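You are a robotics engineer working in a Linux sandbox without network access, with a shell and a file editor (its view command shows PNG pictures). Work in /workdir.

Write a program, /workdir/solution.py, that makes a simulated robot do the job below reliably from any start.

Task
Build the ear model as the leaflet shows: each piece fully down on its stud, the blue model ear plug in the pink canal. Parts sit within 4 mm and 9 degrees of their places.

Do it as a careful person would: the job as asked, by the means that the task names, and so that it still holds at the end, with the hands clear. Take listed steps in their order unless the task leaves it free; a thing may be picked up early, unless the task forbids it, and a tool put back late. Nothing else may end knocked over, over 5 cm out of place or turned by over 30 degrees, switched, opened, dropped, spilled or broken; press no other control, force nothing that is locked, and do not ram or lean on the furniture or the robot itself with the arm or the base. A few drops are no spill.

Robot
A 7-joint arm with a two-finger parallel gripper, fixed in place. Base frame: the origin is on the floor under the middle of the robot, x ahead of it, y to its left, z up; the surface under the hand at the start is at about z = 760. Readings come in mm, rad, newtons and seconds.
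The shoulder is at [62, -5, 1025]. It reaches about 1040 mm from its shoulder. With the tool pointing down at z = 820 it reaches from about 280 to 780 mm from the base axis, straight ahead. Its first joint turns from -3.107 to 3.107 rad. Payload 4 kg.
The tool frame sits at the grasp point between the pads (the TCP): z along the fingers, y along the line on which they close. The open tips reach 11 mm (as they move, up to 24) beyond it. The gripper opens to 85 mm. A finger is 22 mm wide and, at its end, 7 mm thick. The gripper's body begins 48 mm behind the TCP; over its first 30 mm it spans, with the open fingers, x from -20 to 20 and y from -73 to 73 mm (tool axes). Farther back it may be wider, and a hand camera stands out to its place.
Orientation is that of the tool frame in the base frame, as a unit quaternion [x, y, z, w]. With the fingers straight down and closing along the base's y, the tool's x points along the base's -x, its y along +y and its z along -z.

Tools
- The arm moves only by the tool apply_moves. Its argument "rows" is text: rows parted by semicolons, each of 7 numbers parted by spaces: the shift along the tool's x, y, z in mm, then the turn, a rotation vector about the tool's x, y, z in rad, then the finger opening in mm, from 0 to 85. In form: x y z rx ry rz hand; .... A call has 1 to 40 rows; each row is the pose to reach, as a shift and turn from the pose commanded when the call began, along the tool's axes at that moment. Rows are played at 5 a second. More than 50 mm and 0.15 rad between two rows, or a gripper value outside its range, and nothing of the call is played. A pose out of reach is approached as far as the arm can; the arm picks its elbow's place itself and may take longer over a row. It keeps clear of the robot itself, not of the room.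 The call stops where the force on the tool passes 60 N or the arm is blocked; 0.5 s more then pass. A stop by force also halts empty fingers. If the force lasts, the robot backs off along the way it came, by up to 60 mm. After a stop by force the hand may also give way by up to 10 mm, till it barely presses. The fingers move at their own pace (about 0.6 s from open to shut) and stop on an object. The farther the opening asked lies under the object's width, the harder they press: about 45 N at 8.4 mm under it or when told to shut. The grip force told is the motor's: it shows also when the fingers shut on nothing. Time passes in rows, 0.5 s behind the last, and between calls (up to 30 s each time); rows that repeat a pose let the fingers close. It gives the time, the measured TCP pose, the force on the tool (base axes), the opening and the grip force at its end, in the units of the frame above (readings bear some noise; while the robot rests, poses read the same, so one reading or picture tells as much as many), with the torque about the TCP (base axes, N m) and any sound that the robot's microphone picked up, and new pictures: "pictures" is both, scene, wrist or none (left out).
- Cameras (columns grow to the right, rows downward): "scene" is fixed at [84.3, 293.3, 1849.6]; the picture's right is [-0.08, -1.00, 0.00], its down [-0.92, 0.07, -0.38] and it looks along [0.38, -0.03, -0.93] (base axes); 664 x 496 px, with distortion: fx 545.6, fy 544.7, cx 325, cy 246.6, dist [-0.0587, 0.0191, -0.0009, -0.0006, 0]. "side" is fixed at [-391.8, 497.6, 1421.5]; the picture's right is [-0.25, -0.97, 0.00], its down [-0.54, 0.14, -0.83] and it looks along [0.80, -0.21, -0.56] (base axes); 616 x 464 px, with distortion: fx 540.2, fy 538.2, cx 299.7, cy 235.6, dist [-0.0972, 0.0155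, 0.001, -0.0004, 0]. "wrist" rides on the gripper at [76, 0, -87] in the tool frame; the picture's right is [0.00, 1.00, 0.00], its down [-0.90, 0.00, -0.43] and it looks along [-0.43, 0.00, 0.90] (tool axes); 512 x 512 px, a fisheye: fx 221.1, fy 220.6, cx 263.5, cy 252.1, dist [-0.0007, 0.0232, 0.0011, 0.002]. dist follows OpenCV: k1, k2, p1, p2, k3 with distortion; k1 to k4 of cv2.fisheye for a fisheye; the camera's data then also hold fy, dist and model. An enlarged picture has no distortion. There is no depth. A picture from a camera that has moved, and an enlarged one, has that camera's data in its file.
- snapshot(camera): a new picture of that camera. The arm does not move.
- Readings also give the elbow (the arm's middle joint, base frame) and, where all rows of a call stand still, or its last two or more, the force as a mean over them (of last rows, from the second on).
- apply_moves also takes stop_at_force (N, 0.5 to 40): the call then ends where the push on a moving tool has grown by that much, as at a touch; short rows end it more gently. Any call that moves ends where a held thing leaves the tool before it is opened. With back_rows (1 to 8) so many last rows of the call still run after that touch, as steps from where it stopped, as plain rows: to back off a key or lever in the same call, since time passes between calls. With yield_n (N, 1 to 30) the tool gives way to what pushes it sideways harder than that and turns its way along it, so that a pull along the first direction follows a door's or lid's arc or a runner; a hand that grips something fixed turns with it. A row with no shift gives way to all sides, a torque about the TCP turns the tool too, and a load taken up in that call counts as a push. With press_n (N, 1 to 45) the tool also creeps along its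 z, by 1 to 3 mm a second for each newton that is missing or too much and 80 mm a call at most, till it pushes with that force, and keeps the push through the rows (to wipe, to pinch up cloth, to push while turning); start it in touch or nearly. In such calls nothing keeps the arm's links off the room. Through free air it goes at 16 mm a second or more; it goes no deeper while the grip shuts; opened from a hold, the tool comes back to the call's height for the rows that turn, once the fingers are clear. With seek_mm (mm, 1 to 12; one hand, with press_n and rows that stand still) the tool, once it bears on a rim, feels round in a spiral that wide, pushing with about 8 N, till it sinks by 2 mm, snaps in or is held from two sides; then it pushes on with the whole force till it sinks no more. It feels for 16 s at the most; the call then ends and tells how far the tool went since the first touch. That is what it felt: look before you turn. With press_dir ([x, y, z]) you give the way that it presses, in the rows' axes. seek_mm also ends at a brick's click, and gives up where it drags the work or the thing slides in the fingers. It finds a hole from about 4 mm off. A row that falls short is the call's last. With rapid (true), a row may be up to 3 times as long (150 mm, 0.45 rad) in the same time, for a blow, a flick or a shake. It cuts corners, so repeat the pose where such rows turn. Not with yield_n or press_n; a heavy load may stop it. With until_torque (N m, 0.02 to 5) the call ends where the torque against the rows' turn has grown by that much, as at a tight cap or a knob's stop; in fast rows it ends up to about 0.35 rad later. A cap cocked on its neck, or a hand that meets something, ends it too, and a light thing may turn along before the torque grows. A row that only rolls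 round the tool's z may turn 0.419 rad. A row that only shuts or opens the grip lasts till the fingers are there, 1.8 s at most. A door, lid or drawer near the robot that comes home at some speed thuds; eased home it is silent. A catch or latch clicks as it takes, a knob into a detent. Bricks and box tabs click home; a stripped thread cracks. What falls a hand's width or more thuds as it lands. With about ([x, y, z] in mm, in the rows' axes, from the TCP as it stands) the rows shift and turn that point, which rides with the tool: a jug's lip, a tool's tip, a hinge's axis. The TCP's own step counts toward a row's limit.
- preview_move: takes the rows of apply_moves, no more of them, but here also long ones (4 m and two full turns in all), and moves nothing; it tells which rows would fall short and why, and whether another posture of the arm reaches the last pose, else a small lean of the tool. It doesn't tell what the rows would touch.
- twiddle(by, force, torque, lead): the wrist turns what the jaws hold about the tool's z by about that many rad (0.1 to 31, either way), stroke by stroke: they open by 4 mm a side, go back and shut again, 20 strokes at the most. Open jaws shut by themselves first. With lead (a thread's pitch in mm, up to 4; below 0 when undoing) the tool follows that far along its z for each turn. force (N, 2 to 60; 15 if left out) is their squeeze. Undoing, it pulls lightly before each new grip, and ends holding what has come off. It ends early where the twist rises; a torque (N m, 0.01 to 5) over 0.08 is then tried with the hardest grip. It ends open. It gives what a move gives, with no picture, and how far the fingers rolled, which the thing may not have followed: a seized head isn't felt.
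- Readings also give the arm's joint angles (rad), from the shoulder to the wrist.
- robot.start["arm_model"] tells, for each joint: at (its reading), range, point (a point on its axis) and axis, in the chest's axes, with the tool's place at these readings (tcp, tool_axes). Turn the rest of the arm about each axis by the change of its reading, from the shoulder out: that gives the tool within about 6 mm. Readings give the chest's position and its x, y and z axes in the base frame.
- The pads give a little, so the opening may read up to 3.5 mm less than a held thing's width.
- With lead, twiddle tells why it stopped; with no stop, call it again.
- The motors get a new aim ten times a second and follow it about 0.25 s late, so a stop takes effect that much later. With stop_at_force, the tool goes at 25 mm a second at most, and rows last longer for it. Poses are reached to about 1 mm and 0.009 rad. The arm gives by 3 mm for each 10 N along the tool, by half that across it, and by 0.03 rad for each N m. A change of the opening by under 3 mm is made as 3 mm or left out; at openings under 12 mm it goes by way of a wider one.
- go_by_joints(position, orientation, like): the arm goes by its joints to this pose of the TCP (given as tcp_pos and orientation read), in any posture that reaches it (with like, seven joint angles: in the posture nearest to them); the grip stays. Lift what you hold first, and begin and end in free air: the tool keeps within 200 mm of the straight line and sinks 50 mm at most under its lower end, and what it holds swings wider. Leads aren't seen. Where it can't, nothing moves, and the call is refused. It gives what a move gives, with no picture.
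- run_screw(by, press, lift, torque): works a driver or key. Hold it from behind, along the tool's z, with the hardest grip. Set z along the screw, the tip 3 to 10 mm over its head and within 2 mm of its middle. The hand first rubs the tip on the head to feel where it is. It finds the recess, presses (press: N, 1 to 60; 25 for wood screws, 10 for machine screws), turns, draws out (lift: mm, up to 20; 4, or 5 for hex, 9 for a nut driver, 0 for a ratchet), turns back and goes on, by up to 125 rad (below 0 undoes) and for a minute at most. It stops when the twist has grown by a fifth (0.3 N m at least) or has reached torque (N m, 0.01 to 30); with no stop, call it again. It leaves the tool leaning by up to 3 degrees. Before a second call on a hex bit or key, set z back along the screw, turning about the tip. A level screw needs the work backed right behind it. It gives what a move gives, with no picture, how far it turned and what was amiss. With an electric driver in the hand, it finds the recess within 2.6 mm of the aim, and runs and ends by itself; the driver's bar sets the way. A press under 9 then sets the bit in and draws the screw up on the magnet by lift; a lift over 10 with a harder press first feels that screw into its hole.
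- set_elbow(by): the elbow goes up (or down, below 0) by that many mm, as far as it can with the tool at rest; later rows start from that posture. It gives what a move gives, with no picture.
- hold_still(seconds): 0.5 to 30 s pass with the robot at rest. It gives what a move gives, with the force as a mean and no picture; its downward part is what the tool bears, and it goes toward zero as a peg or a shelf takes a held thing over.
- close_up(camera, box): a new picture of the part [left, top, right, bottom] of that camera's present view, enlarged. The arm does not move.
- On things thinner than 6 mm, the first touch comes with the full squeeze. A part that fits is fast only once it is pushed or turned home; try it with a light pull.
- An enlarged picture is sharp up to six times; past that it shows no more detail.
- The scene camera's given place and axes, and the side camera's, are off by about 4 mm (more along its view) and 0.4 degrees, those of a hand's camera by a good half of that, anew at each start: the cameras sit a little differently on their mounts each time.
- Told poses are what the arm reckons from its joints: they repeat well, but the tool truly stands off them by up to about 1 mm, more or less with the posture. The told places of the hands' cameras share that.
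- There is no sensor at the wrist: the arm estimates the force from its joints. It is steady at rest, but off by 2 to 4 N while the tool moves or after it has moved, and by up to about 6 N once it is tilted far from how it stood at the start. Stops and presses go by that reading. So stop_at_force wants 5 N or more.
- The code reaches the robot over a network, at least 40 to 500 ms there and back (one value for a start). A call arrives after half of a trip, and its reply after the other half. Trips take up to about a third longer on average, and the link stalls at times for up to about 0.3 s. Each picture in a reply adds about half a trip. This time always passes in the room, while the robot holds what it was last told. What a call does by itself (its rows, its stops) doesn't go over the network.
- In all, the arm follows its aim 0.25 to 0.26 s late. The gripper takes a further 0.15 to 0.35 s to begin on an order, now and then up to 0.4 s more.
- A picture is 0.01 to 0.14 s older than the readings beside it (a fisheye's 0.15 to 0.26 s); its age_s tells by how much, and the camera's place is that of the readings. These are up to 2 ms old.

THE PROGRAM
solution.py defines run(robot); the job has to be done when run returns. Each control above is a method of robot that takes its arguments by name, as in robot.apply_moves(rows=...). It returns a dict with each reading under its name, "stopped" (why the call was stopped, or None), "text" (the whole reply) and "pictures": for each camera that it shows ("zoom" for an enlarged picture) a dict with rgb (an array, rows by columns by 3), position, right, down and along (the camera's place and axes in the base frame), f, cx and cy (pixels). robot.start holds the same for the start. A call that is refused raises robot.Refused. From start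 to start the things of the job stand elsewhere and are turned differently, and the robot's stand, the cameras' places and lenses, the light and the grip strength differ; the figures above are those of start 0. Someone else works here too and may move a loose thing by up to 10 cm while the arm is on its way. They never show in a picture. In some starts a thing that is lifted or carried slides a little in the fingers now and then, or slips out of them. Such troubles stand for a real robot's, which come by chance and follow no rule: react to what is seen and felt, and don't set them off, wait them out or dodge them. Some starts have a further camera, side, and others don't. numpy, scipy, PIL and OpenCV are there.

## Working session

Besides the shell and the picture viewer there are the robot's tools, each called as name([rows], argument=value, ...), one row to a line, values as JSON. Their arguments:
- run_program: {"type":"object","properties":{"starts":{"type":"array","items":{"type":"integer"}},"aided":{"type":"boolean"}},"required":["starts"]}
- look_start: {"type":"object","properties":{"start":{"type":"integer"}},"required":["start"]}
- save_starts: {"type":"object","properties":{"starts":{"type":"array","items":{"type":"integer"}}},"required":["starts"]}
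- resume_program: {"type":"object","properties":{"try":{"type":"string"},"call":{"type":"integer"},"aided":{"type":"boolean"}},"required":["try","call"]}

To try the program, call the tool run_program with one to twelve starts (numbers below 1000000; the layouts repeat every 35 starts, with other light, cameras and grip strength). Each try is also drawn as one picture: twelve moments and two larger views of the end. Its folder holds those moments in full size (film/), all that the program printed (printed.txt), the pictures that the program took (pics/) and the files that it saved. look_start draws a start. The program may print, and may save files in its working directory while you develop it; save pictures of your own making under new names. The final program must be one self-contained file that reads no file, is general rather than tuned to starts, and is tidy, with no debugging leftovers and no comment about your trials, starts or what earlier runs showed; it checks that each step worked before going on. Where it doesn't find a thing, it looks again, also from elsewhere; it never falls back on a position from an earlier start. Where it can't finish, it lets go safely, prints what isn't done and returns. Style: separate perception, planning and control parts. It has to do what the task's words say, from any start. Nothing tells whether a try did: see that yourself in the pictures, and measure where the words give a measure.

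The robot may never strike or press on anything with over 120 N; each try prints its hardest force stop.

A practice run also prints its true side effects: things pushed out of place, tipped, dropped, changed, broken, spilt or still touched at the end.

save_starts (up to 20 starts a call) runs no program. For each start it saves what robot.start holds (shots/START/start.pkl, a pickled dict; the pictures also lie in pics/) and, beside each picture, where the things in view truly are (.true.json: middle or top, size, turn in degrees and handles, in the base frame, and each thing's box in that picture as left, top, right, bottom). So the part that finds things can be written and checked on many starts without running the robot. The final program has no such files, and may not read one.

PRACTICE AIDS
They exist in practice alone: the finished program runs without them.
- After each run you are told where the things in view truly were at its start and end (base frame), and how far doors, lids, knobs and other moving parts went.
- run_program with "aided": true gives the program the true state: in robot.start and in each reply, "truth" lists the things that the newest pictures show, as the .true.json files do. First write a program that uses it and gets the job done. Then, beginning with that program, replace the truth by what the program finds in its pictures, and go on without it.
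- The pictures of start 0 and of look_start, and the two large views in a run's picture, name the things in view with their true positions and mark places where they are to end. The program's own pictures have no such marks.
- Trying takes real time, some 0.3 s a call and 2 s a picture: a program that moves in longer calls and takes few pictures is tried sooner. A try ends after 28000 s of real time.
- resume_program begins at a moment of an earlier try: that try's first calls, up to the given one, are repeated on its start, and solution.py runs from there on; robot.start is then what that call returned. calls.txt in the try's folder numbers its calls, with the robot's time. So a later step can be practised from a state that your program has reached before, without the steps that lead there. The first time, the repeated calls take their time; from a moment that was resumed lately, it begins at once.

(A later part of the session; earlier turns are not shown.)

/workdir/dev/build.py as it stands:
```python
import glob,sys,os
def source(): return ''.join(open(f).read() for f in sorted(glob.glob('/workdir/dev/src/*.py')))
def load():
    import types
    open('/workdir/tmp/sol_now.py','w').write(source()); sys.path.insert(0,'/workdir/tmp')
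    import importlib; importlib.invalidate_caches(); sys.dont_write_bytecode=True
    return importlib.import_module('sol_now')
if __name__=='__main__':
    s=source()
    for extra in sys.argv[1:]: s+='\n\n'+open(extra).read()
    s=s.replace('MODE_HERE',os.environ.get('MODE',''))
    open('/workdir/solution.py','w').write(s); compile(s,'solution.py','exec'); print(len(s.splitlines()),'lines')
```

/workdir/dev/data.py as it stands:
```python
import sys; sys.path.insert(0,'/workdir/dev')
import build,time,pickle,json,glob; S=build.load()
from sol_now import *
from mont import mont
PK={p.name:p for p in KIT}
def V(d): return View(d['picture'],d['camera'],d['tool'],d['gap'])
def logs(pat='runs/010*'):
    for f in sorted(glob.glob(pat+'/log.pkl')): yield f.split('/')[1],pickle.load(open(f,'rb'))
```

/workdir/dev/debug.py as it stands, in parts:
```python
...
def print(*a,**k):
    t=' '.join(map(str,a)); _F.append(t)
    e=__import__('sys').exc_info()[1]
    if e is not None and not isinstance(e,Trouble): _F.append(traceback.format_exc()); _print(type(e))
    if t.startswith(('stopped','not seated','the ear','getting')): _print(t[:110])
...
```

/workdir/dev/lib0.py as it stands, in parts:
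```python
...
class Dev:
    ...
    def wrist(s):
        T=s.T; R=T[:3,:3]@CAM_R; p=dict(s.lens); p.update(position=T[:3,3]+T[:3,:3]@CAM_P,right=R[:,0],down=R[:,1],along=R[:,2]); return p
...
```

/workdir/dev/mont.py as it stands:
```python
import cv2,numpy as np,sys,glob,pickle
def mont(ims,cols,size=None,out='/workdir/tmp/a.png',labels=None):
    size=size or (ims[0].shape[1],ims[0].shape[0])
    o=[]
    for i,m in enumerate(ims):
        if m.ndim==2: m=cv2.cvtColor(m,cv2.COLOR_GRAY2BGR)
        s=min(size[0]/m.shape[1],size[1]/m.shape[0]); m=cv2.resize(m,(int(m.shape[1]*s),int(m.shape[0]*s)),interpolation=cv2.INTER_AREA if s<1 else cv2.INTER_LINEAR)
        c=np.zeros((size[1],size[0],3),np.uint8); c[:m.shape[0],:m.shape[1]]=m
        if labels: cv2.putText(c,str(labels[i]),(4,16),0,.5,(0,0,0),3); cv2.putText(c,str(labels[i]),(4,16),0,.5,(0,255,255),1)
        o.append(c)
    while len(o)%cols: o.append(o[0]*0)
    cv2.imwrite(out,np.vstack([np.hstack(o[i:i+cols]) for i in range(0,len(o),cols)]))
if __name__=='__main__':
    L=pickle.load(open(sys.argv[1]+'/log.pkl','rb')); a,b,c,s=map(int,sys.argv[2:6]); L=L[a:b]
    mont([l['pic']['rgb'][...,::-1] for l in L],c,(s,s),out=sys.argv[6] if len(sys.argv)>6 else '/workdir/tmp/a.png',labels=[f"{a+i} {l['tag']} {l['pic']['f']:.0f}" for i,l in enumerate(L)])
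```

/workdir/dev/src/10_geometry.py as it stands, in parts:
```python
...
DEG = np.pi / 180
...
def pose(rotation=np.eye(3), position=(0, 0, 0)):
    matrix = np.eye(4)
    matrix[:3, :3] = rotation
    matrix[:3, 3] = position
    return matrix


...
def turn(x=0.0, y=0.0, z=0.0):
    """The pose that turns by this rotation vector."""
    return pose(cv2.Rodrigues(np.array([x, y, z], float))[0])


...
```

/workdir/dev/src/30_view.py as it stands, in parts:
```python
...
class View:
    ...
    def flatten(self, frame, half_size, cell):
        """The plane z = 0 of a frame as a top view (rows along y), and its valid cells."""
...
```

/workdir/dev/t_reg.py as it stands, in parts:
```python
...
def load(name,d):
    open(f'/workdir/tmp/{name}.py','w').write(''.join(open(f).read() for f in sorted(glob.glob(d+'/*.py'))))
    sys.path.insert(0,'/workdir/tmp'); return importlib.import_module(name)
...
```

run_program(starts=[131,132,133,134,153,154,155,156,157,158,159,160])

```text
start 131: the program ran to its end; ended at 1386 s after 726 calls; force stops 0; side effects: none; picture: runs/022_start131/film.png
truly, at the start (base frame, mm): ear model base middle [467.0, 226.0, 778.0], turned -45.0 degrees; outer ear middle [422.0, 500.0, 779.0], turned -51.0 degrees; wide canal piece middle [300.0, 402.0, 777.0], turned -106.0 degrees; narrow canal piece middle [710.0, 205.0, 777.0], turned -34.0 degrees; eardrum middle [560.0, 308.0, 776.0], turned -25.0 degrees; hammer bone middle [172.0, 431.0, 766.0], turned -126.0 degrees; anvil bone middle [724.0, 73.0, 777.0], turned -128.0 degrees; stirrup bone middle [516.0, 434.0, 776.0], turned 145.0 degrees; balance organ middle [742.0, 144.0, 778.0], turned 132.0 degrees; cochlea middle [867.0, 139.0, 772.0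], turned -68.0 degrees; nerve middle [259.0, 578.0, 769.0], turned 147.0 degrees; throat tube middle [769.0, -7.0, 769.0], turned 136.0 degrees; model ear plug middle [209.0, 367.0, 777.0], turned -89.0 degrees; walnut work board middle [495.0, 255.0, 764.0], turned -45.0 degrees
truly, at the end (base frame, mm): ear model base middle [466.0, 225.0, 778.0], turned -45.0 degrees; outer ear middle [380.0, 313.0, 793.0], turned -45.0 degrees; wide canal piece middle [419.0, 271.0, 791.0], turned 136.0 degrees; narrow canal piece middle [452.0, 239.0, 791.0], turned -44.0 degrees; eardrum middle [468.0, 226.0, 790.0], turned -45.0 degrees; hammer bone middle [492.0, 231.0, 791.0], turned -45.0 degrees; anvil bone middle [513.0, 212.0, 791.0], turned -45.0 degrees; stirrup bone middle [511.0, 192.0, 790.0], turned -47.0 degrees; balance organ middle [557.0, 185.0, 792.0], turned -46.0 degrees; cochlea middle [522.0, 137.0, 794.0], turned -45.0 degrees; nerve middle [559.0, 139.0, 791.0], turned -45.0 degrees; throat tube middle [471.0, 155.0, 791.0], turned -44.0 degrees; model ear plug middle [418.0, 273.0, 802.0], turned -45.0 degrees; walnut work board middle [495.0, 255.0, 764.0], turned -45.0 degrees
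truly, parts that move: right mouse button slides from 0 (shut) to 1 (open) mm: -0 at the start, -0 to -0 on the way, -0 at the end; mouse wheel turns from 0 (shut) to 360 (open) degrees: -0 at the start, -0 to -0 on the way, -0 at the end; left mouse button slides from 0 (shut) to 1 (open) mm: -0 at the start, -0 to -0 on the way, -0 at the end; ear plug case lid turns from 0 (shut) to 170 (open) degrees: 26 at the start, 26 to 26 on the way, 26 at the end
cochlea: laid on the board for a better grip
cochlea: seated
balance organ: seated
throat tube: seated
nerve: seated
stirrup bone: seated
anvil bone: seated
hammer bone: laid on the board for a better grip
hammer bone: the fingers did not close on it as planned
hammer bone: the fingers did not close on it as planned
hammer bone: laid on the board for a better grip
hammer bone: seated
eardrum: seated
narrow canal piece: seated
wide canal piece: seated
outer ear: seated
model ear plug: seated
the ear model is built

start 132: the program ran to its end; ended at 1735 s after 856 calls; force stops 0; side effects: none; picture: runs/022_start132/film.png
truly, at the start (base frame, mm): ear model base middle [390.0, -170.0, 778.0], turned -90.0 degrees; outer ear middle [488.0, 68.0, 779.0], turned -1.0 degrees; wide canal piece middle [368.0, 48.0, 777.0], turned 0.0 degrees; narrow canal piece middle [389.0, -574.0, 769.0], turned 139.0 degrees; eardrum middle [568.0, -87.0, 776.0], turned -163.0 degrees; hammer bone middle [537.0, 181.0, 773.0], turned 144.0 degrees; anvil bone middle [536.0, -581.0, 769.0], turned -131.0 degrees; stirrup bone middle [529.0, -268.0, 776.0], turned 80.0 degrees; balance organ middle [585.0, -331.0, 777.0], turned 90.0 degrees; cochlea middle [588.0, -450.0, 778.0], turned 159.0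 degrees; nerve middle [425.0, 251.0, 769.0], turned -157.0 degrees; throat tube middle [492.0, -388.0, 777.0], turned 106.0 degrees; model ear plug middle [351.0, 193.0, 769.0], turned -154.0 degrees; walnut work board middle [430.0, -170.0, 764.0], turned -90.0 degrees; demonstration ear block middle [565.0, 334.0, 781.0], turned -90.0 degrees; ear model leaflet middle [763.0, -147.0, 893.0], turned -99.0 degrees
truly, at the end (base frame, mm): ear model base middle [390.0, -170.0, 778.0], turned -90.0 degrees; outer ear middle [392.0, -47.0, 793.0], turned -90.0 degrees; wide canal piece middle [390.0, -104.0, 791.0], turned -90.0 degrees; narrow canal piece middle [390.0, -150.0, 791.0], turned -90.0 degrees; eardrum middle [392.0, -170.0, 790.0], turned -90.0 degrees; hammer bone middle [412.0, -184.0, 791.0], turned -90.0 degrees; anvil bone middle [413.0, -212.0, 791.0], turned -90.0 degrees; stirrup bone middle [398.0, -226.0, 790.0], turned -90.0 degrees; balance organ middle [426.0, -262.0, 792.0], turned -90.0 degrees; cochlea middle [366.0, -271.0, 794.0], turned -90.0 degrees; nerve middle [394.0, -297.0, 791.0], turned -90.0 degrees; throat tube middle [342.0, -222.0, 791.0], turned -90.0 degrees; model ear plug middle [390.0, -102.0, 802.0], turned -90.0 degrees; walnut work board middle [430.0, -170.0, 764.0], turned -90.0 degrees; ear model leaflet middle [763.0, -147.0, 893.0], turned -99.0 degrees
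truly, parts that move: right mouse button slides from 0 (shut) to 1 (open) mm: -0 at the start, -0 to -0 on the way, -0 at the end; camera swivel arm turns from -90 (shut) to 90 (open) degrees: -0 at the start, -0 to -0 on the way, -0 at the end; left mouse button slides from 0 (shut) to 1 (open) mm: -0 at the start, -0 to -0 on the way, -0 at the end; ear plug case lid turns from 0 (shut) to 170 (open) degrees: 26 at the start, 26 to 26 on the way, 26 at the end
cochlea: laid on the board for a better grip
cochlea: seated
balance organ: laid on the board for a better grip
balance organ: seated
throat tube: seated
nerve: a move ended early (stopped in row 17: the held thing left the tool; the commanded pose is now the measured one)
nerve: laid on the board for a better grip
nerve: laid on the board for a better grip
nerve: seated
stirrup bone: seated
anvil bone: laid on the board for a better grip
anvil bone: it does not sit in the fingers as it should
anvil bone: seated
hammer bone: laid on the board for a better grip
hammer bone: seated
eardrum: seated
narrow canal piece: seated
wide canal piece: seated
outer ear: seated
model ear plug: seated
the ear model is built

start 133: the program ran to its end; ended at 1444 s after 847 calls; force stops 0; side effects: none; picture: runs/022_start133/film.png
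truly, at the start (base frame, mm): ear model base middle [338.0, -222.0, 778.0], turned -90.0 degrees; outer ear middle [484.0, -88.0, 779.0], turned 157.0 degrees; wide canal piece middle [318.0, 12.0, 777.0], turned -88.0 degrees; narrow canal piece middle [388.0, -579.0, 769.0], turned 157.0 degrees; eardrum middle [503.0, -367.0, 776.0], turned 35.0 degrees; hammer bone middle [270.0, 123.0, 767.0], turned -153.0 degrees; anvil bone middle [275.0, -426.0, 777.0], turned 117.0 degrees; stirrup bone middle [482.0, -239.0, 776.0], turned 157.0 degrees; balance organ middle [535.0, -461.0, 777.0], turned -119.0 degrees; cochlea middle [467.0, -613.0, 772.0], turned -179.0 degrees; nerve middle [520.0, 195.0, 769.0], turned 12.0 degrees; throat tube middle [302.0, -539.0, 777.0], turned -11.0 degrees; model ear plug middle [416.0, 119.0, 776.0], turned 78.0 degrees; ear model leaflet middle [702.0, -135.0, 893.0], turned -93.0 degrees; walnut work board middle [378.0, -222.0, 764.0], turned -90.0 degrees
truly, at the end (base frame, mm): ear model base middle [338.0, -222.0, 778.0], turned -90.0 degrees; outer ear middle [340.0, -99.0, 793.0], turned -90.0 degrees; wide canal piece middle [338.0, -156.0, 791.0], turned -90.0 degrees; narrow canal piece middle [338.0, -202.0, 791.0], turned -89.0 degrees; eardrum middle [340.0, -222.0, 790.0], turned -90.0 degrees; hammer bone middle [360.0, -236.0, 791.0], turned -90.0 degrees; anvil bone middle [362.0, -264.0, 791.0], turned -89.0 degrees; stirrup bone middle [347.0, -277.0, 790.0], turned -91.0 degrees; balance organ middle [375.0, -314.0, 792.0], turned -90.0 degrees; cochlea middle [315.0, -324.0, 794.0], turned -90.0 degrees; nerve middle [343.0, -348.0, 791.0], turned -89.0 degrees; throat tube middle [292.0, -275.0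, 791.0], turned -90.0 degrees; model ear plug middle [338.0, -154.0, 802.0], turned -89.0 degrees; walnut work board middle [378.0, -222.0, 764.0], turned -90.0 degrees
truly, parts that move: right mouse button slides from 0 (shut) to 1 (open) mm: -0 at the start, -0 to -0 on the way, -0 at the end; camera swivel arm turns from -90 (shut) to 90 (open) degrees: -0 at the start, -0 to -0 on the way, -0 at the end; left mouse button slides from 0 (shut) to 1 (open) mm: -0 at the start, -0 to -0 on the way, -0 at the end
cochlea: laid on the board for a better grip
cochlea: a move ended early (stopped in row 7: the held thing left the tool; the commanded pose is now the measured one)
cochlea: seated
balance organ: laid on the board for a better grip
balance organ: seated
throat tube: seated
nerve: seated
stirrup bone: laid on the board for a better grip
stirrup bone: seated
anvil bone: seated
hammer bone: laid on the board for a better grip
hammer bone: seated
eardrum: seated
narrow canal piece: seated
wide canal piece: seated
outer ear: it does not go down on its stud
outer ear: seated
model ear plug: laid on the board for a better grip
model ear plug: seated
the ear model is built

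start 134: the program ran to its end; ended at 1251 s after 737 calls; force stops 0; side effects: none; picture: runs/022_start134/film.png
truly, at the start (base frame, mm): ear model base middle [390.0, -270.0, 778.0], turned -90.0 degrees; outer ear middle [483.0, -50.0, 779.0], turned -84.0 degrees; wide canal piece middle [368.0, -52.0, 777.0], turned 0.0 degrees; narrow canal piece middle [333.0, -648.0, 769.0], turned 58.0 degrees; eardrum middle [545.0, -206.0, 776.0], turned 113.0 degrees; hammer bone middle [565.0, 90.0, 766.0], turned 156.0 degrees; anvil bone middle [303.0, -495.0, 777.0], turned -71.0 degrees; stirrup bone middle [511.0, -291.0, 776.0], turned -96.0 degrees; balance organ middle [421.0, -681.0, 770.0], turned 131.0 degrees; cochlea middle [566.0, -547.0, 780.0], turned 148.0 degrees; nerve middle [458.0, 142.0, 769.0], turned -112.0 degrees; throat tube middle [416.0, -534.0, 777.0], turned 133.0 degrees; model ear plug middle [372.0, 36.0, 777.0], turned -45.0 degrees; walnut work board middle [430.0, -270.0, 764.0], turned -90.0 degrees
truly, at the end (base frame, mm): ear model base middle [390.0, -270.0, 778.0], turned -90.0 degrees; outer ear middle [392.0, -147.0, 793.0], turned -90.0 degrees; wide canal piece middle [390.0, -204.0, 791.0], turned 90.0 degrees; narrow canal piece middle [390.0, -250.0, 791.0], turned -90.0 degrees; eardrum middle [391.0, -270.0, 790.0], turned -90.0 degrees; hammer bone middle [412.0, -284.0, 791.0], turned -90.0 degrees; anvil bone middle [413.0, -312.0, 791.0], turned -90.0 degrees; stirrup bone middle [398.0, -325.0, 790.0], turned -90.0 degrees; balance organ middle [426.0, -362.0, 792.0], turned -90.0 degrees; cochlea middle [366.0, -371.0, 794.0], turned -90.0 degrees; nerve middle [393.0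, -396.0, 791.0], turned -90.0 degrees; throat tube middle [343.0, -322.0, 791.0], turned -90.0 degrees; model ear plug middle [390.0, -202.0, 802.0], turned -89.0 degrees; walnut work board middle [430.0, -270.0, 764.0], turned -90.0 degrees
truly, parts that move: right mouse button slides from 0 (shut) to 1 (open) mm: -0 at the start, -0 to -0 on the way, -0 at the end; mouse wheel turns from 0 (shut) to 360 (open) degrees: -0 at the start, -0 to -0 on the way, -0 at the end; ear plug case lid turns from 0 (shut) to 170 (open) degrees: 26 at the start, 26 to 26 on the way, 26 at the end
cochlea: laid on the board for a better grip
cochlea: it no longer lies where it did
cochlea: seated
balance organ: laid on the board for a better grip
balance organ: seated
throat tube: seated
nerve: a move ended early (stopped in row 7: the held thing left the tool; the commanded pose is now the measured one)
nerve: seated
stirrup bone: seated
anvil bone: seated
hammer bone: laid on the board for a better grip
hammer bone: seated
eardrum: seated
narrow canal piece: seated
wide canal piece: seated
outer ear: seated
model ear plug: seated
the ear model is built

start 153: the program ran to its end; ended at 986 s after 621 calls; force stops 0; side effects: none; picture: runs/022_start153/film.png
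truly, at the start (base frame, mm): ear model base middle [396.0, 226.0, 778.0], turned -45.0 degrees; outer ear middle [316.0, 505.0, 779.0], turned 46.0 degrees; wide canal piece middle [249.0, 394.0, 777.0], turned 68.0 degrees; narrow canal piece middle [502.0, 42.0, 777.0], turned -71.0 degrees; eardrum middle [397.0, 389.0, 776.0], turned -131.0 degrees; hammer bone middle [168.0, 382.0, 777.0], turned 68.0 degrees; anvil bone middle [621.0, 18.0, 777.0], turned -75.0 degrees; stirrup bone middle [454.0, 339.0, 776.0], turned 110.0 degrees; balance organ middle [642.0, 154.0, 778.0], turned -44.0 degrees; cochlea middle [613.0, -97.0, 772.0], turned -89.0 degrees; nerve middle [130.0, 475.0, 769.0], turned 68.0 degrees; throat tube middle [739.0, 114.0, 777.0], turned -22.0 degrees; model ear plug middle [221.0, 649.0, 769.0], turned 21.0 degrees; walnut work board middle [424.0, 255.0, 764.0], turned -45.0 degrees; ear model leaflet middle [613.0, 576.0, 893.0], turned -43.0 degrees
truly, at the end (base frame, mm): ear model base middle [395.0, 226.0, 778.0], turned -45.0 degrees; outer ear middle [309.0, 314.0, 793.0], turned -45.0 degrees; wide canal piece middle [348.0, 272.0, 791.0], turned -45.0 degrees; narrow canal piece middle [381.0, 240.0, 791.0], turned -45.0 degrees; eardrum middle [396.0, 227.0, 790.0], turned -45.0 degrees; hammer bone middle [420.0, 231.0, 791.0], turned -45.0 degrees; anvil bone middle [441.0, 213.0, 791.0], turned -45.0 degrees; stirrup bone middle [439.0, 193.0, 790.0], turned -45.0 degrees; balance organ middle [486.0, 186.0, 792.0], turned -45.0 degrees; cochlea middle [450.0, 138.0, 794.0], turned -45.0 degrees; nerve middle [488.0, 139.0, 791.0], turned -45.0 degrees; throat tube middle [399.0, 155.0, 791.0], turned -45.0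 degrees; model ear plug middle [347.0, 273.0, 802.0], turned -45.0 degrees; walnut work board middle [424.0, 255.0, 764.0], turned -45.0 degrees
truly, parts that move: right mouse button slides from 0 (shut) to 1 (open) mm: -0 at the start, -0 to -0 on the way, -0 at the end; left mouse button slides from 0 (shut) to 1 (open) mm: -0 at the start, -0 to -0 on the way, -0 at the end
cochlea: seated
balance organ: seated
throat tube: seated
nerve: seated
stirrup bone: seated
anvil bone: seated
hammer bone: seated
eardrum: seated
narrow canal piece: seated
wide canal piece: seated
outer ear: seated
model ear plug: seated
the ear model is built

start 154: the program ran to its end; ended at 1526 s after 722 calls; force stops 0; side effects: none; picture: runs/022_start154/film.png
truly, at the start (base frame, mm): ear model base middle [390.0, -120.0, 778.0], turned -90.0 degrees; outer ear middle [556.0, 103.0, 779.0], turned 89.0 degrees; wide canal piece middle [381.0, 106.0, 777.0], turned -72.0 degrees; narrow canal piece middle [304.0, -328.0, 777.0], turned 5.0 degrees; eardrum middle [523.0, -182.0, 776.0], turned -144.0 degrees; hammer bone middle [407.0, 211.0, 777.0], turned 133.0 degrees; anvil bone middle [534.0, -492.0, 769.0], turned -2.0 degrees; stirrup bone middle [572.0, -124.0, 776.0], turned 0.0 degrees; balance organ middle [526.0, -313.0, 778.0], turned -72.0 degrees; cochlea middle [344.0, -408.0, 780.0], turned 177.0 degrees; nerve middle [397.0, 263.0, 769.0], turned 176.0 degrees; throat tube middle [364.0, -543.0, 769.0], turned 155.0 degrees; model ear plug middle [538.0, 277.0, 769.0], turned -114.0 degrees; walnut work board middle [430.0, -120.0, 764.0], turned -90.0 degrees; ear model leaflet middle [745.0, 25.0, 893.0], turned -87.0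 degrees; right mouse button middle [748.0, -504.0, 785.0], slid to -0.0 (shut 0.0, open 1.0)
truly, at the end (base frame, mm): ear model base middle [390.0, -120.0, 778.0], turned -90.0 degrees; outer ear middle [392.0, 2.0, 793.0], turned -90.0 degrees; wide canal piece middle [390.0, -54.0, 791.0], turned -90.0 degrees; narrow canal piece middle [390.0, -100.0, 791.0], turned -91.0 degrees; eardrum middle [392.0, -120.0, 790.0], turned -90.0 degrees; hammer bone middle [412.0, -135.0, 791.0], turned -90.0 degrees; anvil bone middle [413.0, -162.0, 791.0], turned -90.0 degrees; stirrup bone middle [398.0, -175.0, 790.0], turned -90.0 degrees; balance organ middle [426.0, -213.0, 792.0], turned -90.0 degrees; cochlea middle [366.0, -221.0, 794.0], turned -90.0 degrees; nerve middle [393.0, -246.0, 791.0], turned -90.0 degrees; throat tube middle [343.0, -173.0, 791.0], turned -90.0 degrees; model ear plug middle [390.0, -52.0, 802.0], turned -90.0 degrees; walnut work board middle [430.0, -120.0, 764.0], turned -90.0 degrees
truly, parts that move: right mouse button slides from 0 (shut) to 1 (open) mm: -0 at the start, -0 to -0 on the way, -0 at the end; mouse wheel turns from 0 (shut) to 360 (open) degrees: -0 at the start, -0 to -0 on the way, -0 at the end; ear plug case lid turns from 0 (shut) to 170 (open) degrees: 26 at the start, 26 to 26 on the way, 26 at the end; left mouse button slides from 0 (shut) to 1 (open) mm: -0 at the start, -0 to -0 on the way, -0 at the end
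cochlea: seated
balance organ: seated
throat tube: seated
nerve: a move ended early (the held thing left the tool; the commanded pose is now the measured one)
nerve: laid on the board for a better grip
nerve: seated
stirrup bone: seated
anvil bone: seated
hammer bone: seated
eardrum: seated
narrow canal piece: seated
wide canal piece: seated
outer ear: a move ended early (stopped in row 4: the held thing left the tool; the commanded pose is now the measured one)
outer ear: seated
model ear plug: seated
the ear model is built

start 155: the program ran to its end; ended at 1289 s after 730 calls; force stops 0; side effects: none; picture: runs/022_start155/film.png
truly, at the start (base frame, mm): ear model base middle [390.0, -70.0, 778.0], turned -90.0 degrees; outer ear middle [569.0, 151.0, 779.0], turned -130.0 degrees; wide canal piece middle [368.0, 148.0, 777.0], turned 0.0 degrees; narrow canal piece middle [606.0, -377.0, 769.0], turned -131.0 degrees; eardrum middle [517.0, -55.0, 776.0], turned 157.0 degrees; hammer bone middle [306.0, 233.0, 777.0], turned -7.0 degrees; anvil bone middle [307.0, -475.0, 769.0], turned -103.0 degrees; stirrup bone middle [546.0, -221.0, 776.0], turned 92.0 degrees; balance organ middle [371.0, -336.0, 778.0], turned 130.0 degrees; cochlea middle [502.0, -334.0, 780.0], turned -168.0 degrees; nerve middle [380.0, 310.0, 769.0], turned -130.0 degrees; throat tube middle [485.0, -473.0, 769.0], turned 145.0 degrees; model ear plug middle [509.0, 303.0, 769.0], turned -167.0 degrees; walnut work board middle [430.0, -70.0, 764.0], turned -90.0 degrees; table tripod middle [601.0, -627.0, 942.0], turned -90.0 degrees; camera cable middle [714.0, -581.0, 892.0]
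truly, at the end (base frame, mm): ear model base middle [391.0, -70.0, 778.0], turned -90.0 degrees; outer ear middle [393.0, 53.0, 793.0], turned -90.0 degrees; wide canal piece middle [391.0, -3.0, 791.0], turned -90.0 degrees; narrow canal piece middle [391.0, -50.0, 791.0], turned -90.0 degrees; eardrum middle [392.0, -70.0, 790.0], turned -90.0 degrees; hammer bone middle [413.0, -84.0, 791.0], turned -90.0 degrees; anvil bone middle [414.0, -111.0, 791.0], turned -90.0 degrees; stirrup bone middle [399.0, -125.0, 790.0], turned -89.0 degrees; balance organ middle [426.0, -162.0, 792.0], turned -90.0 degrees; cochlea middle [367.0, -171.0, 794.0], turned -90.0 degrees; nerve middle [394.0, -196.0, 791.0], turned -91.0 degrees; throat tube middle [343.0, -122.0, 791.0], turned -90.0 degrees; model ear plug middle [391.0, -2.0, 802.0], turned -90.0 degrees; walnut work board middle [430.0, -70.0, 764.0], turned -90.0 degrees; ear model leaflet middle [803.0, -57.0, 893.0], turned -87.0 degrees
truly, parts that move: right mouse button slides from 0 (shut) to 1 (open) mm: -0 at the start, -0 to -0 on the way, -0 at the end; mouse wheel turns from 0 (shut) to 360 (open) degrees: -0 at the start, -0 to -0 on the way, -0 at the end; left mouse button slides from 0 (shut) to 1 (open) mm: -0 at the start, -0 to -0 on the way, -0 at the end
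cochlea: seated
balance organ: seated
throat tube: it no longer lies where it did
throat tube: seated
nerve: seated
stirrup bone: a move ended early (stopped in row 4: the held thing left the tool; the commanded pose is now the measured one)
stirrup bone: seated
anvil bone: seated
hammer bone: seated
eardrum: seated
narrow canal piece: seated
wide canal piece: seated
outer ear: a move ended early (stopped in row 5: the held thing left the tool; the commanded pose is now the measured one)
outer ear: laid on the board for a better grip
outer ear: seated
model ear plug: seated
the ear model is built

start 156: the program ran to its end; ended at 1200 s after 734 calls; force stops 0; side effects: none; picture: runs/022_start156/film.png
truly, at the start (base frame, mm): ear model base middle [467.0, 226.0, 778.0], turned -45.0 degrees; outer ear middle [377.0, 448.0, 779.0], turned -39.0 degrees; wide canal piece middle [286.0, 383.0, 777.0], turned 116.0 degrees; narrow canal piece middle [833.0, 37.0, 769.0], turned 98.0 degrees; eardrum middle [587.0, 296.0, 776.0], turned 32.0 degrees; hammer bone middle [337.0, 542.0, 777.0], turned 68.0 degrees; anvil bone middle [574.0, -30.0, 777.0], turned -97.0 degrees; stirrup bone middle [459.0, 440.0, 776.0], turned 53.0 degrees; balance organ middle [642.0, 103.0, 778.0], turned 136.0 degrees; cochlea middle [771.0, -21.0, 772.0], turned -145.0 degrees; nerve middle [196.0, 544.0, 769.0], turned -163.0 degrees; throat tube middle [673.0, 11.0, 777.0], turned -179.0 degrees; model ear plug middle [348.0, 622.0, 769.0], turned 173.0 degrees; walnut work board middle [495.0, 255.0, 764.0], turned -45.0 degrees
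truly, at the end (base frame, mm): ear model base middle [467.0, 226.0, 778.0], turned -45.0 degrees; outer ear middle [381.0, 315.0, 793.0], turned -45.0 degrees; wide canal piece middle [420.0, 273.0, 791.0], turned -45.0 degrees; narrow canal piece middle [452.0, 240.0, 791.0], turned -45.0 degrees; eardrum middle [468.0, 228.0, 790.0], turned -45.0 degrees; hammer bone middle [492.0, 232.0, 791.0], turned -45.0 degrees; anvil bone middle [513.0, 214.0, 791.0], turned -45.0 degrees; stirrup bone middle [512.0, 193.0, 790.0], turned -45.0 degrees; balance organ middle [557.0, 186.0, 792.0], turned -45.0 degrees; cochlea middle [522.0, 138.0, 794.0], turned -45.0 degrees; nerve middle [559.0, 139.0, 791.0], turned -45.0 degrees; throat tube middle [470.0, 156.0, 791.0], turned -45.0 degrees; model ear plug middle [419.0, 274.0, 802.0], turned -45.0 degrees; walnut work board middle [495.0, 255.0, 764.0], turned -45.0 degrees
truly, parts that move: right mouse button slides from 0 (shut) to 1 (open) mm: -0 at the start, -0 to -0 on the way, -0 at the end; camera swivel arm turns from -90 (shut) to 90 (open) degrees: -0 at the start, -0 to -0 on the way, -0 at the end; left mouse button slides from 0 (shut) to 1 (open) mm: -0 at the start, -0 to -0 on the way, -0 at the end
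cochlea: seated
balance organ: seated
throat tube: seated
nerve: seated
stirrup bone: it no longer lies where it did
stirrup bone: seated
anvil bone: seated
hammer bone: seated
eardrum: seated
narrow canal piece: a move ended early (stopped in row 5: the held thing left the tool; the commanded pose is now the measured one)
narrow canal piece: laid on the board for a better grip
narrow canal piece: seated
wide canal piece: seated
outer ear: laid on the board for a better grip
outer ear: seated
model ear plug: seated
the ear model is built

start 157: the program ran to its end; ended at 1061 s after 668 calls; force stops 0; side effects: none; picture: runs/022_start157/film.png
truly, at the start (base frame, mm): ear model base middle [431.0, 191.0, 778.0], turned -45.0 degrees; outer ear middle [341.0, 412.0, 779.0], turned -39.0 degrees; wide canal piece middle [261.0, 330.0, 777.0], turned 45.0 degrees; narrow canal piece middle [510.0, -15.0, 777.0], turned 63.0 degrees; eardrum middle [599.0, 212.0, 776.0], turned -10.0 degrees; hammer bone middle [322.0, 594.0, 769.0], turned 16.0 degrees; anvil bone middle [665.0, 167.0, 777.0], turned 131.0 degrees; stirrup bone middle [555.0, 258.0, 776.0], turned -74.0 degrees; balance organ middle [757.0, -102.0, 770.0], turned -175.0 degrees; cochlea middle [554.0, -100.0, 778.0], turned -99.0 degrees; nerve middle [76.0, 435.0, 769.0], turned -167.0 degrees; throat tube middle [610.0, 57.0, 777.0], turned 95.0 degrees; model ear plug middle [226.0, 426.0, 777.0], turned 46.0 degrees; walnut work board middle [460.0, 219.0, 764.0], turned -45.0 degrees
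truly, at the end (base frame, mm): ear model base middle [431.0, 191.0, 778.0], turned -45.0 degrees; outer ear middle [345.0, 279.0, 793.0], turned -47.0 degrees; wide canal piece middle [385.0, 237.0, 791.0], turned -45.0 degrees; narrow canal piece middle [417.0, 205.0, 791.0], turned -44.0 degrees; eardrum middle [432.0, 192.0, 790.0], turned -45.0 degrees; hammer bone middle [457.0, 196.0, 791.0], turned -45.0 degrees; anvil bone middle [477.0, 178.0, 791.0], turned -45.0 degrees; stirrup bone middle [476.0, 157.0, 790.0], turned -45.0 degrees; balance organ middle [522.0, 151.0, 792.0], turned -45.0 degrees; cochlea middle [486.0, 103.0, 794.0], turned -45.0 degrees; nerve middle [523.0, 104.0, 791.0], turned -45.0 degrees; throat tube middle [434.0, 120.0, 791.0], turned -45.0 degrees; model ear plug middle [384.0, 238.0, 802.0], turned -45.0 degrees; walnut work board middle [460.0, 219.0, 764.0], turned -45.0 degrees
truly, parts that move: right mouse button slides from 0 (shut) to 1 (open) mm: -0 at the start, -0 to -0 on the way, -0 at the end; camera swivel arm turns from -90 (shut) to 90 (open) degrees: -0 at the start, -0 to -0 on the way, -0 at the end; left mouse button slides from 0 (shut) to 1 (open) mm: -0 at the start, -0 to -0 on the way, -0 at the end; ear plug case lid turns from 0 (shut) to 170 (open) degrees: 26 at the start, 26 to 26 on the way, 26 at the end
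cochlea: laid on the board for a better grip
cochlea: seated
balance organ: seated
throat tube: seated
nerve: seated
stirrup bone: laid on the board for a better grip
stirrup bone: seated
anvil bone: seated
hammer bone: seated
eardrum: seated
narrow canal piece: seated
wide canal piece: seated
outer ear: seated
model ear plug: seated
the ear model is built

start 158: the program ran to its end; ended at 1257 s after 699 calls; force stops 0; side effects: none; picture: runs/022_start158/film.png
truly, at the start (base frame, mm): ear model base middle [340.0, -220.0, 778.0], turned -90.0 degrees; outer ear middle [508.0, -94.0, 779.0], turned 81.0 degrees; wide canal piece middle [318.0, -2.0, 777.0], turned 0.0 degrees; narrow canal piece middle [311.0, -438.0, 777.0], turned -10.0 degrees; eardrum middle [463.0, -197.0, 776.0], turned 150.0 degrees; hammer bone middle [271.0, 77.0, 777.0], turned -164.0 degrees; anvil bone middle [400.0, -626.0, 769.0], turned 38.0 degrees; stirrup bone middle [454.0, -269.0, 776.0], turned 106.0 degrees; balance organ middle [494.0, -566.0, 776.0], turned 60.0 degrees; cochlea middle [391.0, -511.0, 780.0], turned 96.0 degrees; nerve middle [323.0, 130.0, 774.0], turned 68.0 degrees; throat tube middle [234.0, -502.0, 777.0], turned 128.0 degrees; model ear plug middle [581.0, 77.0, 769.0], turned 27.0 degrees; ear model leaflet middle [724.0, -108.0, 893.0], turned -91.0 degrees; walnut work board middle [380.0, -220.0, 764.0], turned -90.0 degrees
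truly, at the end (base frame, mm): ear model base middle [340.0, -220.0, 778.0], turned -90.0 degrees; outer ear middle [342.0, -97.0, 793.0], turned -90.0 degrees; wide canal piece middle [340.0, -154.0, 791.0], turned -90.0 degrees; narrow canal piece middle [340.0, -201.0, 791.0], turned -90.0 degrees; eardrum middle [342.0, -220.0, 790.0], turned -90.0 degrees; hammer bone middle [362.0, -234.0, 791.0], turned -90.0 degrees; anvil bone middle [364.0, -262.0, 791.0], turned -90.0 degrees; stirrup bone middle [348.0, -275.0, 790.0], turned -90.0 degrees; balance organ middle [376.0, -313.0, 792.0], turned -90.0 degrees; cochlea middle [316.0, -321.0, 794.0], turned -90.0 degrees; nerve middle [343.0, -346.0, 791.0], turned -90.0 degrees; throat tube middle [293.0, -273.0, 791.0], turned -90.0 degrees; model ear plug middle [340.0, -152.0, 802.0], turned -90.0 degrees; walnut work board middle [380.0, -220.0, 764.0], turned -90.0 degrees
truly, parts that move: right mouse button slides from 0 (shut) to 1 (open) mm: -0 at the start, -0 to -0 on the way, -0 at the end; camera swivel arm turns from -90 (shut) to 90 (open) degrees: -0 at the start, -0 to -0 on the way, -0 at the end; left mouse button slides from 0 (shut) to 1 (open) mm: -0 at the start, -0 to -0 on the way, -0 at the end
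cochlea: seated
balance organ: laid on the board for a better grip
balance organ: seated
throat tube: seated
nerve: laid on the board for a better grip
nerve: seated
stirrup bone: seated
anvil bone: seated
hammer bone: laid on the board for a better grip
hammer bone: seated
eardrum: seated
narrow canal piece: seated
wide canal piece: seated
outer ear: seated
model ear plug: seated
the ear model is built

start 159: the program ran to its end; ended at 1282 s after 699 calls; force stops 0; side effects: none; picture: runs/022_start159/film.png
truly, at the start (base frame, mm): ear model base middle [390.0, -70.0, 778.0], turned -90.0 degrees; outer ear middle [568.0, 100.0, 779.0], turned 167.0 degrees; wide canal piece middle [368.0, 148.0, 777.0], turned 0.0 degrees; narrow canal piece middle [434.0, -322.0, 777.0], turned 96.0 degrees; eardrum middle [567.0, -123.0, 776.0], turned -78.0 degrees; hammer bone middle [584.0, 281.0, 767.0], turned -155.0 degrees; anvil bone middle [326.0, -378.0, 777.0], turned -171.0 degrees; stirrup bone middle [524.0, -228.0, 776.0], turned -157.0 degrees; balance organ middle [606.0, -266.0, 775.0], turned 119.0 degrees; cochlea middle [319.0, -478.0, 772.0], turned -106.0 degrees; nerve middle [523.0, 334.0, 769.0], turned 16.0 degrees; throat tube middle [287.0, -291.0, 777.0], turned -122.0 degrees; model ear plug middle [376.0, 227.0, 777.0], turned -177.0 degrees; walnut work board middle [430.0, -70.0, 764.0], turned -90.0 degrees; ear model leaflet middle [772.0, -6.0, 893.0], turned -91.0 degrees
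truly, at the end (base frame, mm): ear model base middle [390.0, -70.0, 778.0], turned -90.0 degrees; outer ear middle [392.0, 53.0, 793.0], turned -90.0 degrees; wide canal piece middle [390.0, -4.0, 791.0], turned -90.0 degrees; narrow canal piece middle [390.0, -50.0, 791.0], turned -90.0 degrees; eardrum middle [392.0, -70.0, 790.0], turned -90.0 degrees; hammer bone middle [412.0, -85.0, 791.0], turned -90.0 degrees; anvil bone middle [413.0, -112.0, 791.0], turned -90.0 degrees; stirrup bone middle [398.0, -125.0, 790.0], turned -90.0 degrees; balance organ middle [426.0, -162.0, 792.0], turned -90.0 degrees; cochlea middle [366.0, -171.0, 794.0], turned -90.0 degrees; nerve middle [393.0, -196.0, 791.0], turned -90.0 degrees; throat tube middle [342.0, -123.0, 791.0], turned -90.0 degrees; model ear plug middle [389.0, -2.0, 802.0], turned -90.0 degrees; walnut work board middle [430.0, -70.0, 764.0], turned -90.0 degrees; ear model leaflet middle [772.0, -6.0, 893.0], turned -91.0 degrees
truly, parts that move: right mouse button slides from 0 (shut) to 1 (open) mm: -0 at the start, -0 to -0 on the way, -0 at the end; camera swivel arm turns from -90 (shut) to 90 (open) degrees: -0 at the start, -0 to -0 on the way, -0 at the end; left mouse button slides from 0 (shut) to 1 (open) mm: -0 at the start, -0 to -0 on the way, -0 at the end; ear plug case lid turns from 0 (shut) to 170 (open) degrees: 26 at the start, 26 to 26 on the way, 26 at the end
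cochlea: seated
balance organ: laid on the board for a better grip
balance organ: laid on the board for a better grip
balance organ: seated
throat tube: seated
nerve: seated
stirrup bone: seated
anvil bone: seated
hammer bone: laid on the board for a better grip
hammer bone: seated
eardrum: seated
narrow canal piece: seated
wide canal piece: seated
outer ear: seated
model ear plug: seated
the ear model is built

start 160: the program ran to its end; ended at 1333 s after 711 calls; force stops 0; side effects: none; picture: runs/022_start160/film.png
truly, at the start (base frame, mm): ear model base middle [431.0, 262.0, 778.0], turned -45.0 degrees; outer ear middle [343.0, 475.0, 779.0], turned 124.0 degrees; wide canal piece middle [261.0, 400.0, 777.0], turned 45.0 degrees; narrow canal piece middle [583.0, -57.0, 775.0], turned 175.0 degrees; eardrum middle [523.0, 415.0, 776.0], turned -76.0 degrees; hammer bone middle [187.0, 429.0, 777.0], turned 37.0 degrees; anvil bone middle [669.0, 194.0, 777.0], turned 97.0 degrees; stirrup bone middle [531.0, 337.0, 776.0], turned -124.0 degrees; balance organ middle [720.0, 43.0, 775.0], turned 146.0 degrees; cochlea middle [724.0, 249.0, 778.0], turned 21.0 degrees; nerve middle [219.0, 533.0, 775.0], turned 105.0 degrees; throat tube middle [552.0, 53.0, 777.0], turned 160.0 degrees; model ear plug middle [239.0, 661.0, 769.0], turned -133.0 degrees
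truly, at the end (base frame, mm): ear model base middle [431.0, 262.0, 778.0], turned -45.0 degrees; outer ear middle [346.0, 350.0, 793.0], turned -45.0 degrees; wide canal piece middle [384.0, 309.0, 791.0], turned -45.0 degrees; narrow canal piece middle [417.0, 275.0, 791.0], turned -45.0 degrees; eardrum middle [433.0, 263.0, 790.0], turned -45.0 degrees; hammer bone middle [457.0, 267.0, 791.0], turned -46.0 degrees; anvil bone middle [477.0, 249.0, 791.0], turned -45.0 degrees; stirrup bone middle [476.0, 229.0, 790.0], turned -45.0 degrees; balance organ middle [522.0, 222.0, 792.0], turned -45.0 degrees; cochlea middle [486.0, 173.0, 794.0], turned -45.0 degrees; nerve middle [523.0, 175.0, 791.0], turned -46.0 degrees; throat tube middle [435.0, 191.0, 791.0], turned -45.0 degrees; model ear plug middle [383.0, 310.0, 802.0], turned -45.0 degrees; walnut work board middle [460.0, 290.0, 764.0], turned -45.0 degrees
truly, parts that move: right mouse button slides from 0 (shut) to 1 (open) mm: -0 at the start, -0 to -0 on the way, -0 at the end; left mouse button slides from 0 (shut) to 1 (open) mm: -0 at the start, -0 to -0 on the way, -0 at the end
cochlea: laid on the board for a better grip
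cochlea: seated
balance organ: laid on the board for a better grip
balance organ: seated
throat tube: seated
nerve: laid on the board for a better grip
nerve: seated
stirrup bone: seated
anvil bone: seated
hammer bone: seated
eardrum: seated
narrow canal piece: laid on the board for a better grip
narrow canal piece: seated
wide canal piece: seated
outer ear: seated
model ear plug: seated
the ear model is built
```

```bash
cd /workdir; python - <<'EOF'
import json,glob
f=sorted(glob.glob('shots/*/pics/*wrist.true.json')+glob.glob('shots/*/*/*scene.true.json'))[0]; print(f)
d=json.load(open(f)); 
for t in (d if isinstance(d,list) else d.get('things',d)):
    if isinstance(t,dict) and ('canal' in t['name'] or 'plug' in t['name'] or 'eardrum' in t['name']): print(t)
EOF
grep -A12 "Piece('wide" dev/src/21_kit_data.py; ls runs/022_start131/film runs/022_start131/pics | tail -32 | head -20; ls start0 start0/pics
```

```text
shots/0/pics/000_scene.true.json
{'name': 'wide canal piece', 'centre': [275.0, 419.0, 777.0], 'size': [52.0, 42.0, 18.0], 'yaw': -70.0, 'tilt': 0, 'foot_top_z': [768.0, 786.0], 'box': [240, 355, 273, 386]}
{'name': 'narrow canal piece', 'centre': [756.0, 28.0, 769.0], 'size': [35.0, 35.0, 18.0], 'yaw': 162.0, 'tilt': 0, 'foot_top_z': [760.0, 778.0], 'box': [412, 138, 429, 154]}
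{'name': 'eardrum', 'centre': [454.0, 393.0, 776.0], 'size': [20.0, 45.0, 17.0], 'yaw': -174.0, 'tilt': 0, 'foot_top_z': [768.0, 785.0], 'box': [255, 275, 277, 289]}
{'name': 'model ear plug', 'centre': [210.0, 488.0, 777.0], 'size': [48.0, 22.0, 19.0], 'yaw': 132.0, 'tilt': 0, 'foot_top_z': [768.0, 787.0], 'box': [211, 396, 233, 418]}
    Piece('wide canal piece', colour=(190, 118, 107), seat=(-66, 0, 0), stud_angle=0,
          rounding=1, outline='''
        25.3,19.8 24.3,20.7 23.1,21.0 -22.6,21.0 -24.0,20.8 -25.1,20.1 -25.5,19.6 -25.9,18.5
        -26.1,8.1 -25.9,-18.3 -25.6,-19.5 -25.2,-20.0 -24.1,-20.8 -22.8,-21.0 22.2,-21.0
        23.6,-20.9 24.8,-20.3 25.6,-19.3 25.9,-18.0 26.0,-10.1 25.9,17.2 25.8,18.7''', relief='''
        HJ QR ST TT TU TU OP II EE BA A9 A9 A9 99 99 A9 A9 AA AA AA A9 A9 AA AA AA A9 A9 A9 A9 99
        A9 A9 A9 A9 DD II NN SS TT UU ST RR II'''),
    Piece('outer ear', colour=(201, 154, 126), seat=(-120, 0, 0), stud_angle=90,
          rounding=3, outline='''
        -3.5,66.4 -7.3,65.6 -11.0,64.3 -16.0,61.4 -17.5,60.2 -20.1,57.4 -23.2,52.4 -24.9,48.8
        -26.8,43.2 -27.9,39.4 -28.9,33.6 -29.3,29.6 -29.4,25.7 -28.8,17.8 -27.2,8.0 -25.4,0.2
        -24.2,-3.6 -20.6,-12.9 -14.0,-27.5 -9.0,-42.8 -6.1,-50.2 -4.2,-53.7 -1.8,-56.7 1.1,-59.3
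        2.6,-60.5 6.0,-62.3 7.7,-62.9 9.5,-62.9 11.3,-62.5 14.2,-60.3 16.6,-57.2 18.4,-53.8
753_zoom.json
753_zoom.png
755_zoom.json
755_zoom.png
757_zoom.json
757_zoom.png
759_zoom.json
759_zoom.png
761_zoom.json
761_zoom.png
763_zoom.json
763_zoom.png
765_zoom.json
765_zoom.png
767_zoom.json
767_zoom.png
769_zoom.json
769_zoom.png
771_zoom.json
771_zoom.png
start0:
pics

start0/pics:
000_scene.json
000_scene.png
000_side.json
000_side.png
000_wrist.json
000_wrist.png
```

```bash
cd /workdir; rm -f tmp/a.png; python - <<'EOF'
import sys; sys.path.insert(0,'/workdir/dev')
from data import *
ims=[];lab=[]
for run in ('019_start122','020_start124','020_start127','021_start129'):
    L=pickle.load(open(f'runs/{run}/log.pkl','rb'))
    e=[e for e in L if e['tag']=='locate' and e['piece'].startswith('wide')][0]; t=e['truth']
    # top view in the TRUE frame of the piece: x to the right
    F=pose(turn(z=t['yaw']*DEG)[:3,:3],[t['centre'][0],t['centre'][1],t['centre'][2]+4])
    for d in e['views']:
        top,_=V(d).flatten(F,(45,33),0.225); ims.append(top[::-1,:,::-1].copy()); lab.append(f"{run[-3:]} yaw {t['yaw']}")
mont(ims,3,(400,294),labels=lab)
EOF
```

```text
(no output)
```

View /workdir/tmp/a.png

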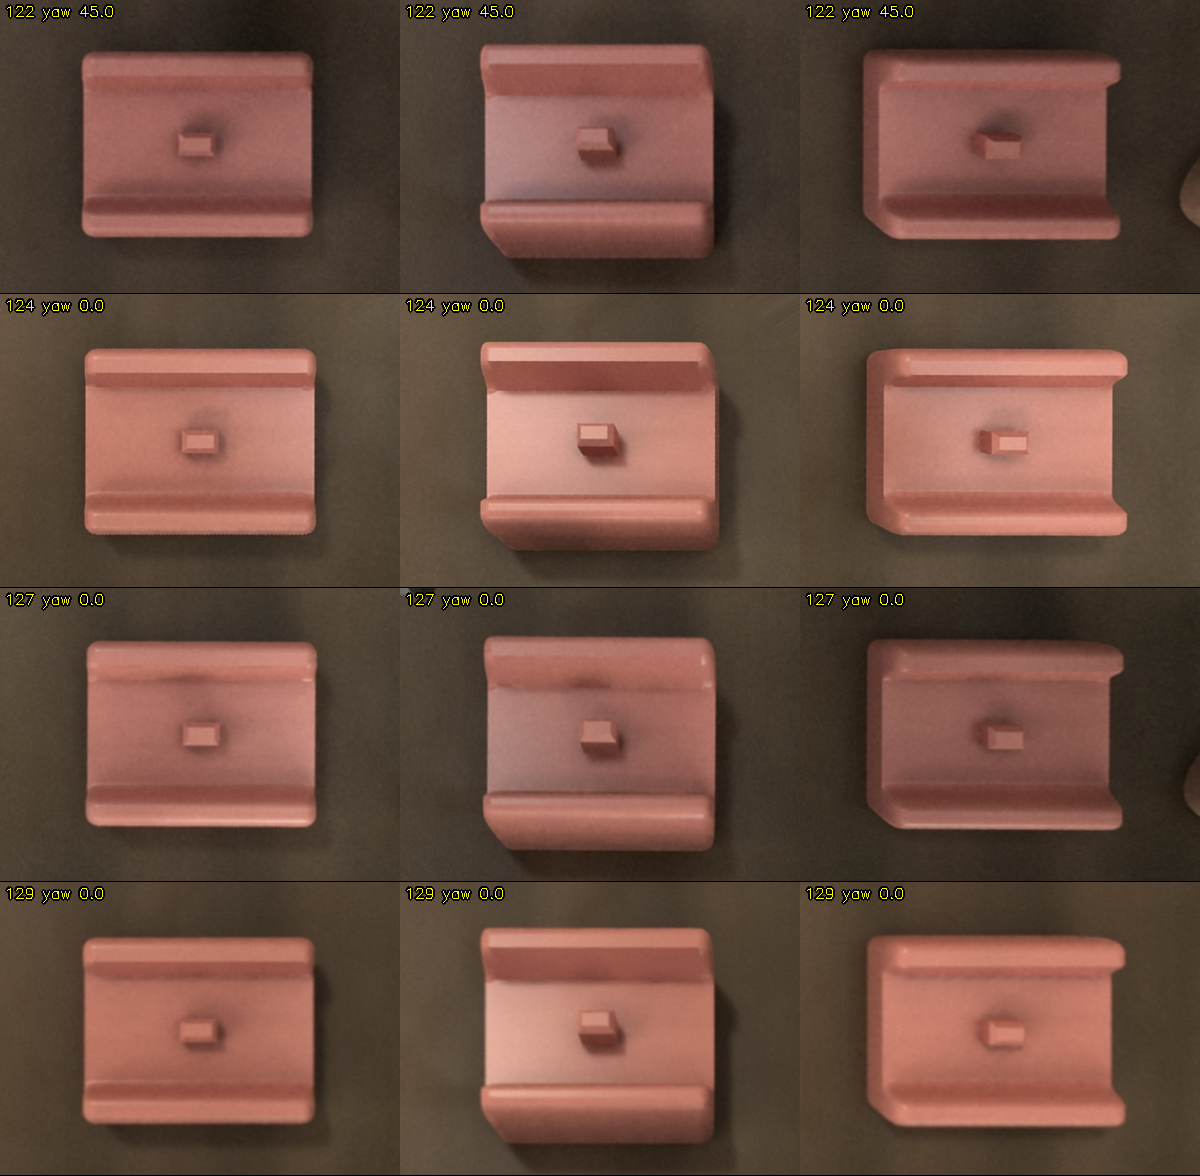

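```bash
cd /workdir && ls -l --time-style=full-iso solution.py && wc -l solution.py && python -m py_compile solution.py && echo compiled && grep -nE "truth|open\(|pickle|imwrite|imread|np\.load|np\.save|sleep|debug|TODO" solution.py; grep -nE "^(import|from) " solution.py; ls -dt --time-style=full-iso -l */ | head; find . -maxdepth 3 -name 'printed.txt' -newer solution.py | sort
```

```text
-rw-r--r-- 1 agent agent 119715 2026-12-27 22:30:05.206573826 +0000 solution.py
2531 solution.py
compiled
7:import itertools
8:import string
9:from dataclasses import dataclass, field, replace
10:from functools import cache, cached_property
12:import cv2
13:import numpy as np
14:from scipy import ndimage
15:from scipy.optimize import least_squares
16:from scipy.spatial import ConvexHull, QhullError, cKDTree
17:from scipy.spatial.transform import Rotation
drwxr-xr-x  2 agent agent 4096 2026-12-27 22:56:04.821055269 +0000 __pycache__/
drwxr-xr-x  2 agent agent 4096 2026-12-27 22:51:54.979884867 +0000 tmp/
drwxr-xr-x 72 agent agent 4096 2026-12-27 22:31:52.267827370 +0000 runs/
drwxr-xr-x  4 agent agent 4096 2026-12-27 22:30:05.167822250 +0000 dev/
drwxr-xr-x 37 agent agent 4096 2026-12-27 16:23:56.442772007 +0000 shots/
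drwxr-xr-x  2 agent agent 4096 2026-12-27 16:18:43.494757046 +0000 pics/
drwxr-xr-x  3 agent agent 4096 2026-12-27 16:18:43.484764533 +0000 start0/
./runs/022_start131/printed.txt
./runs/022_start132/printed.txt
./runs/022_start133/printed.txt
./runs/022_start134/printed.txt
./runs/022_start153/printed.txt
./runs/022_start154/printed.txt
./runs/022_start155/printed.txt
./runs/022_start156/printed.txt
./runs/022_start157/printed.txt
./runs/022_start158/printed.txt
./runs/022_start159/printed.txt
./runs/022_start160/printed.txt
```

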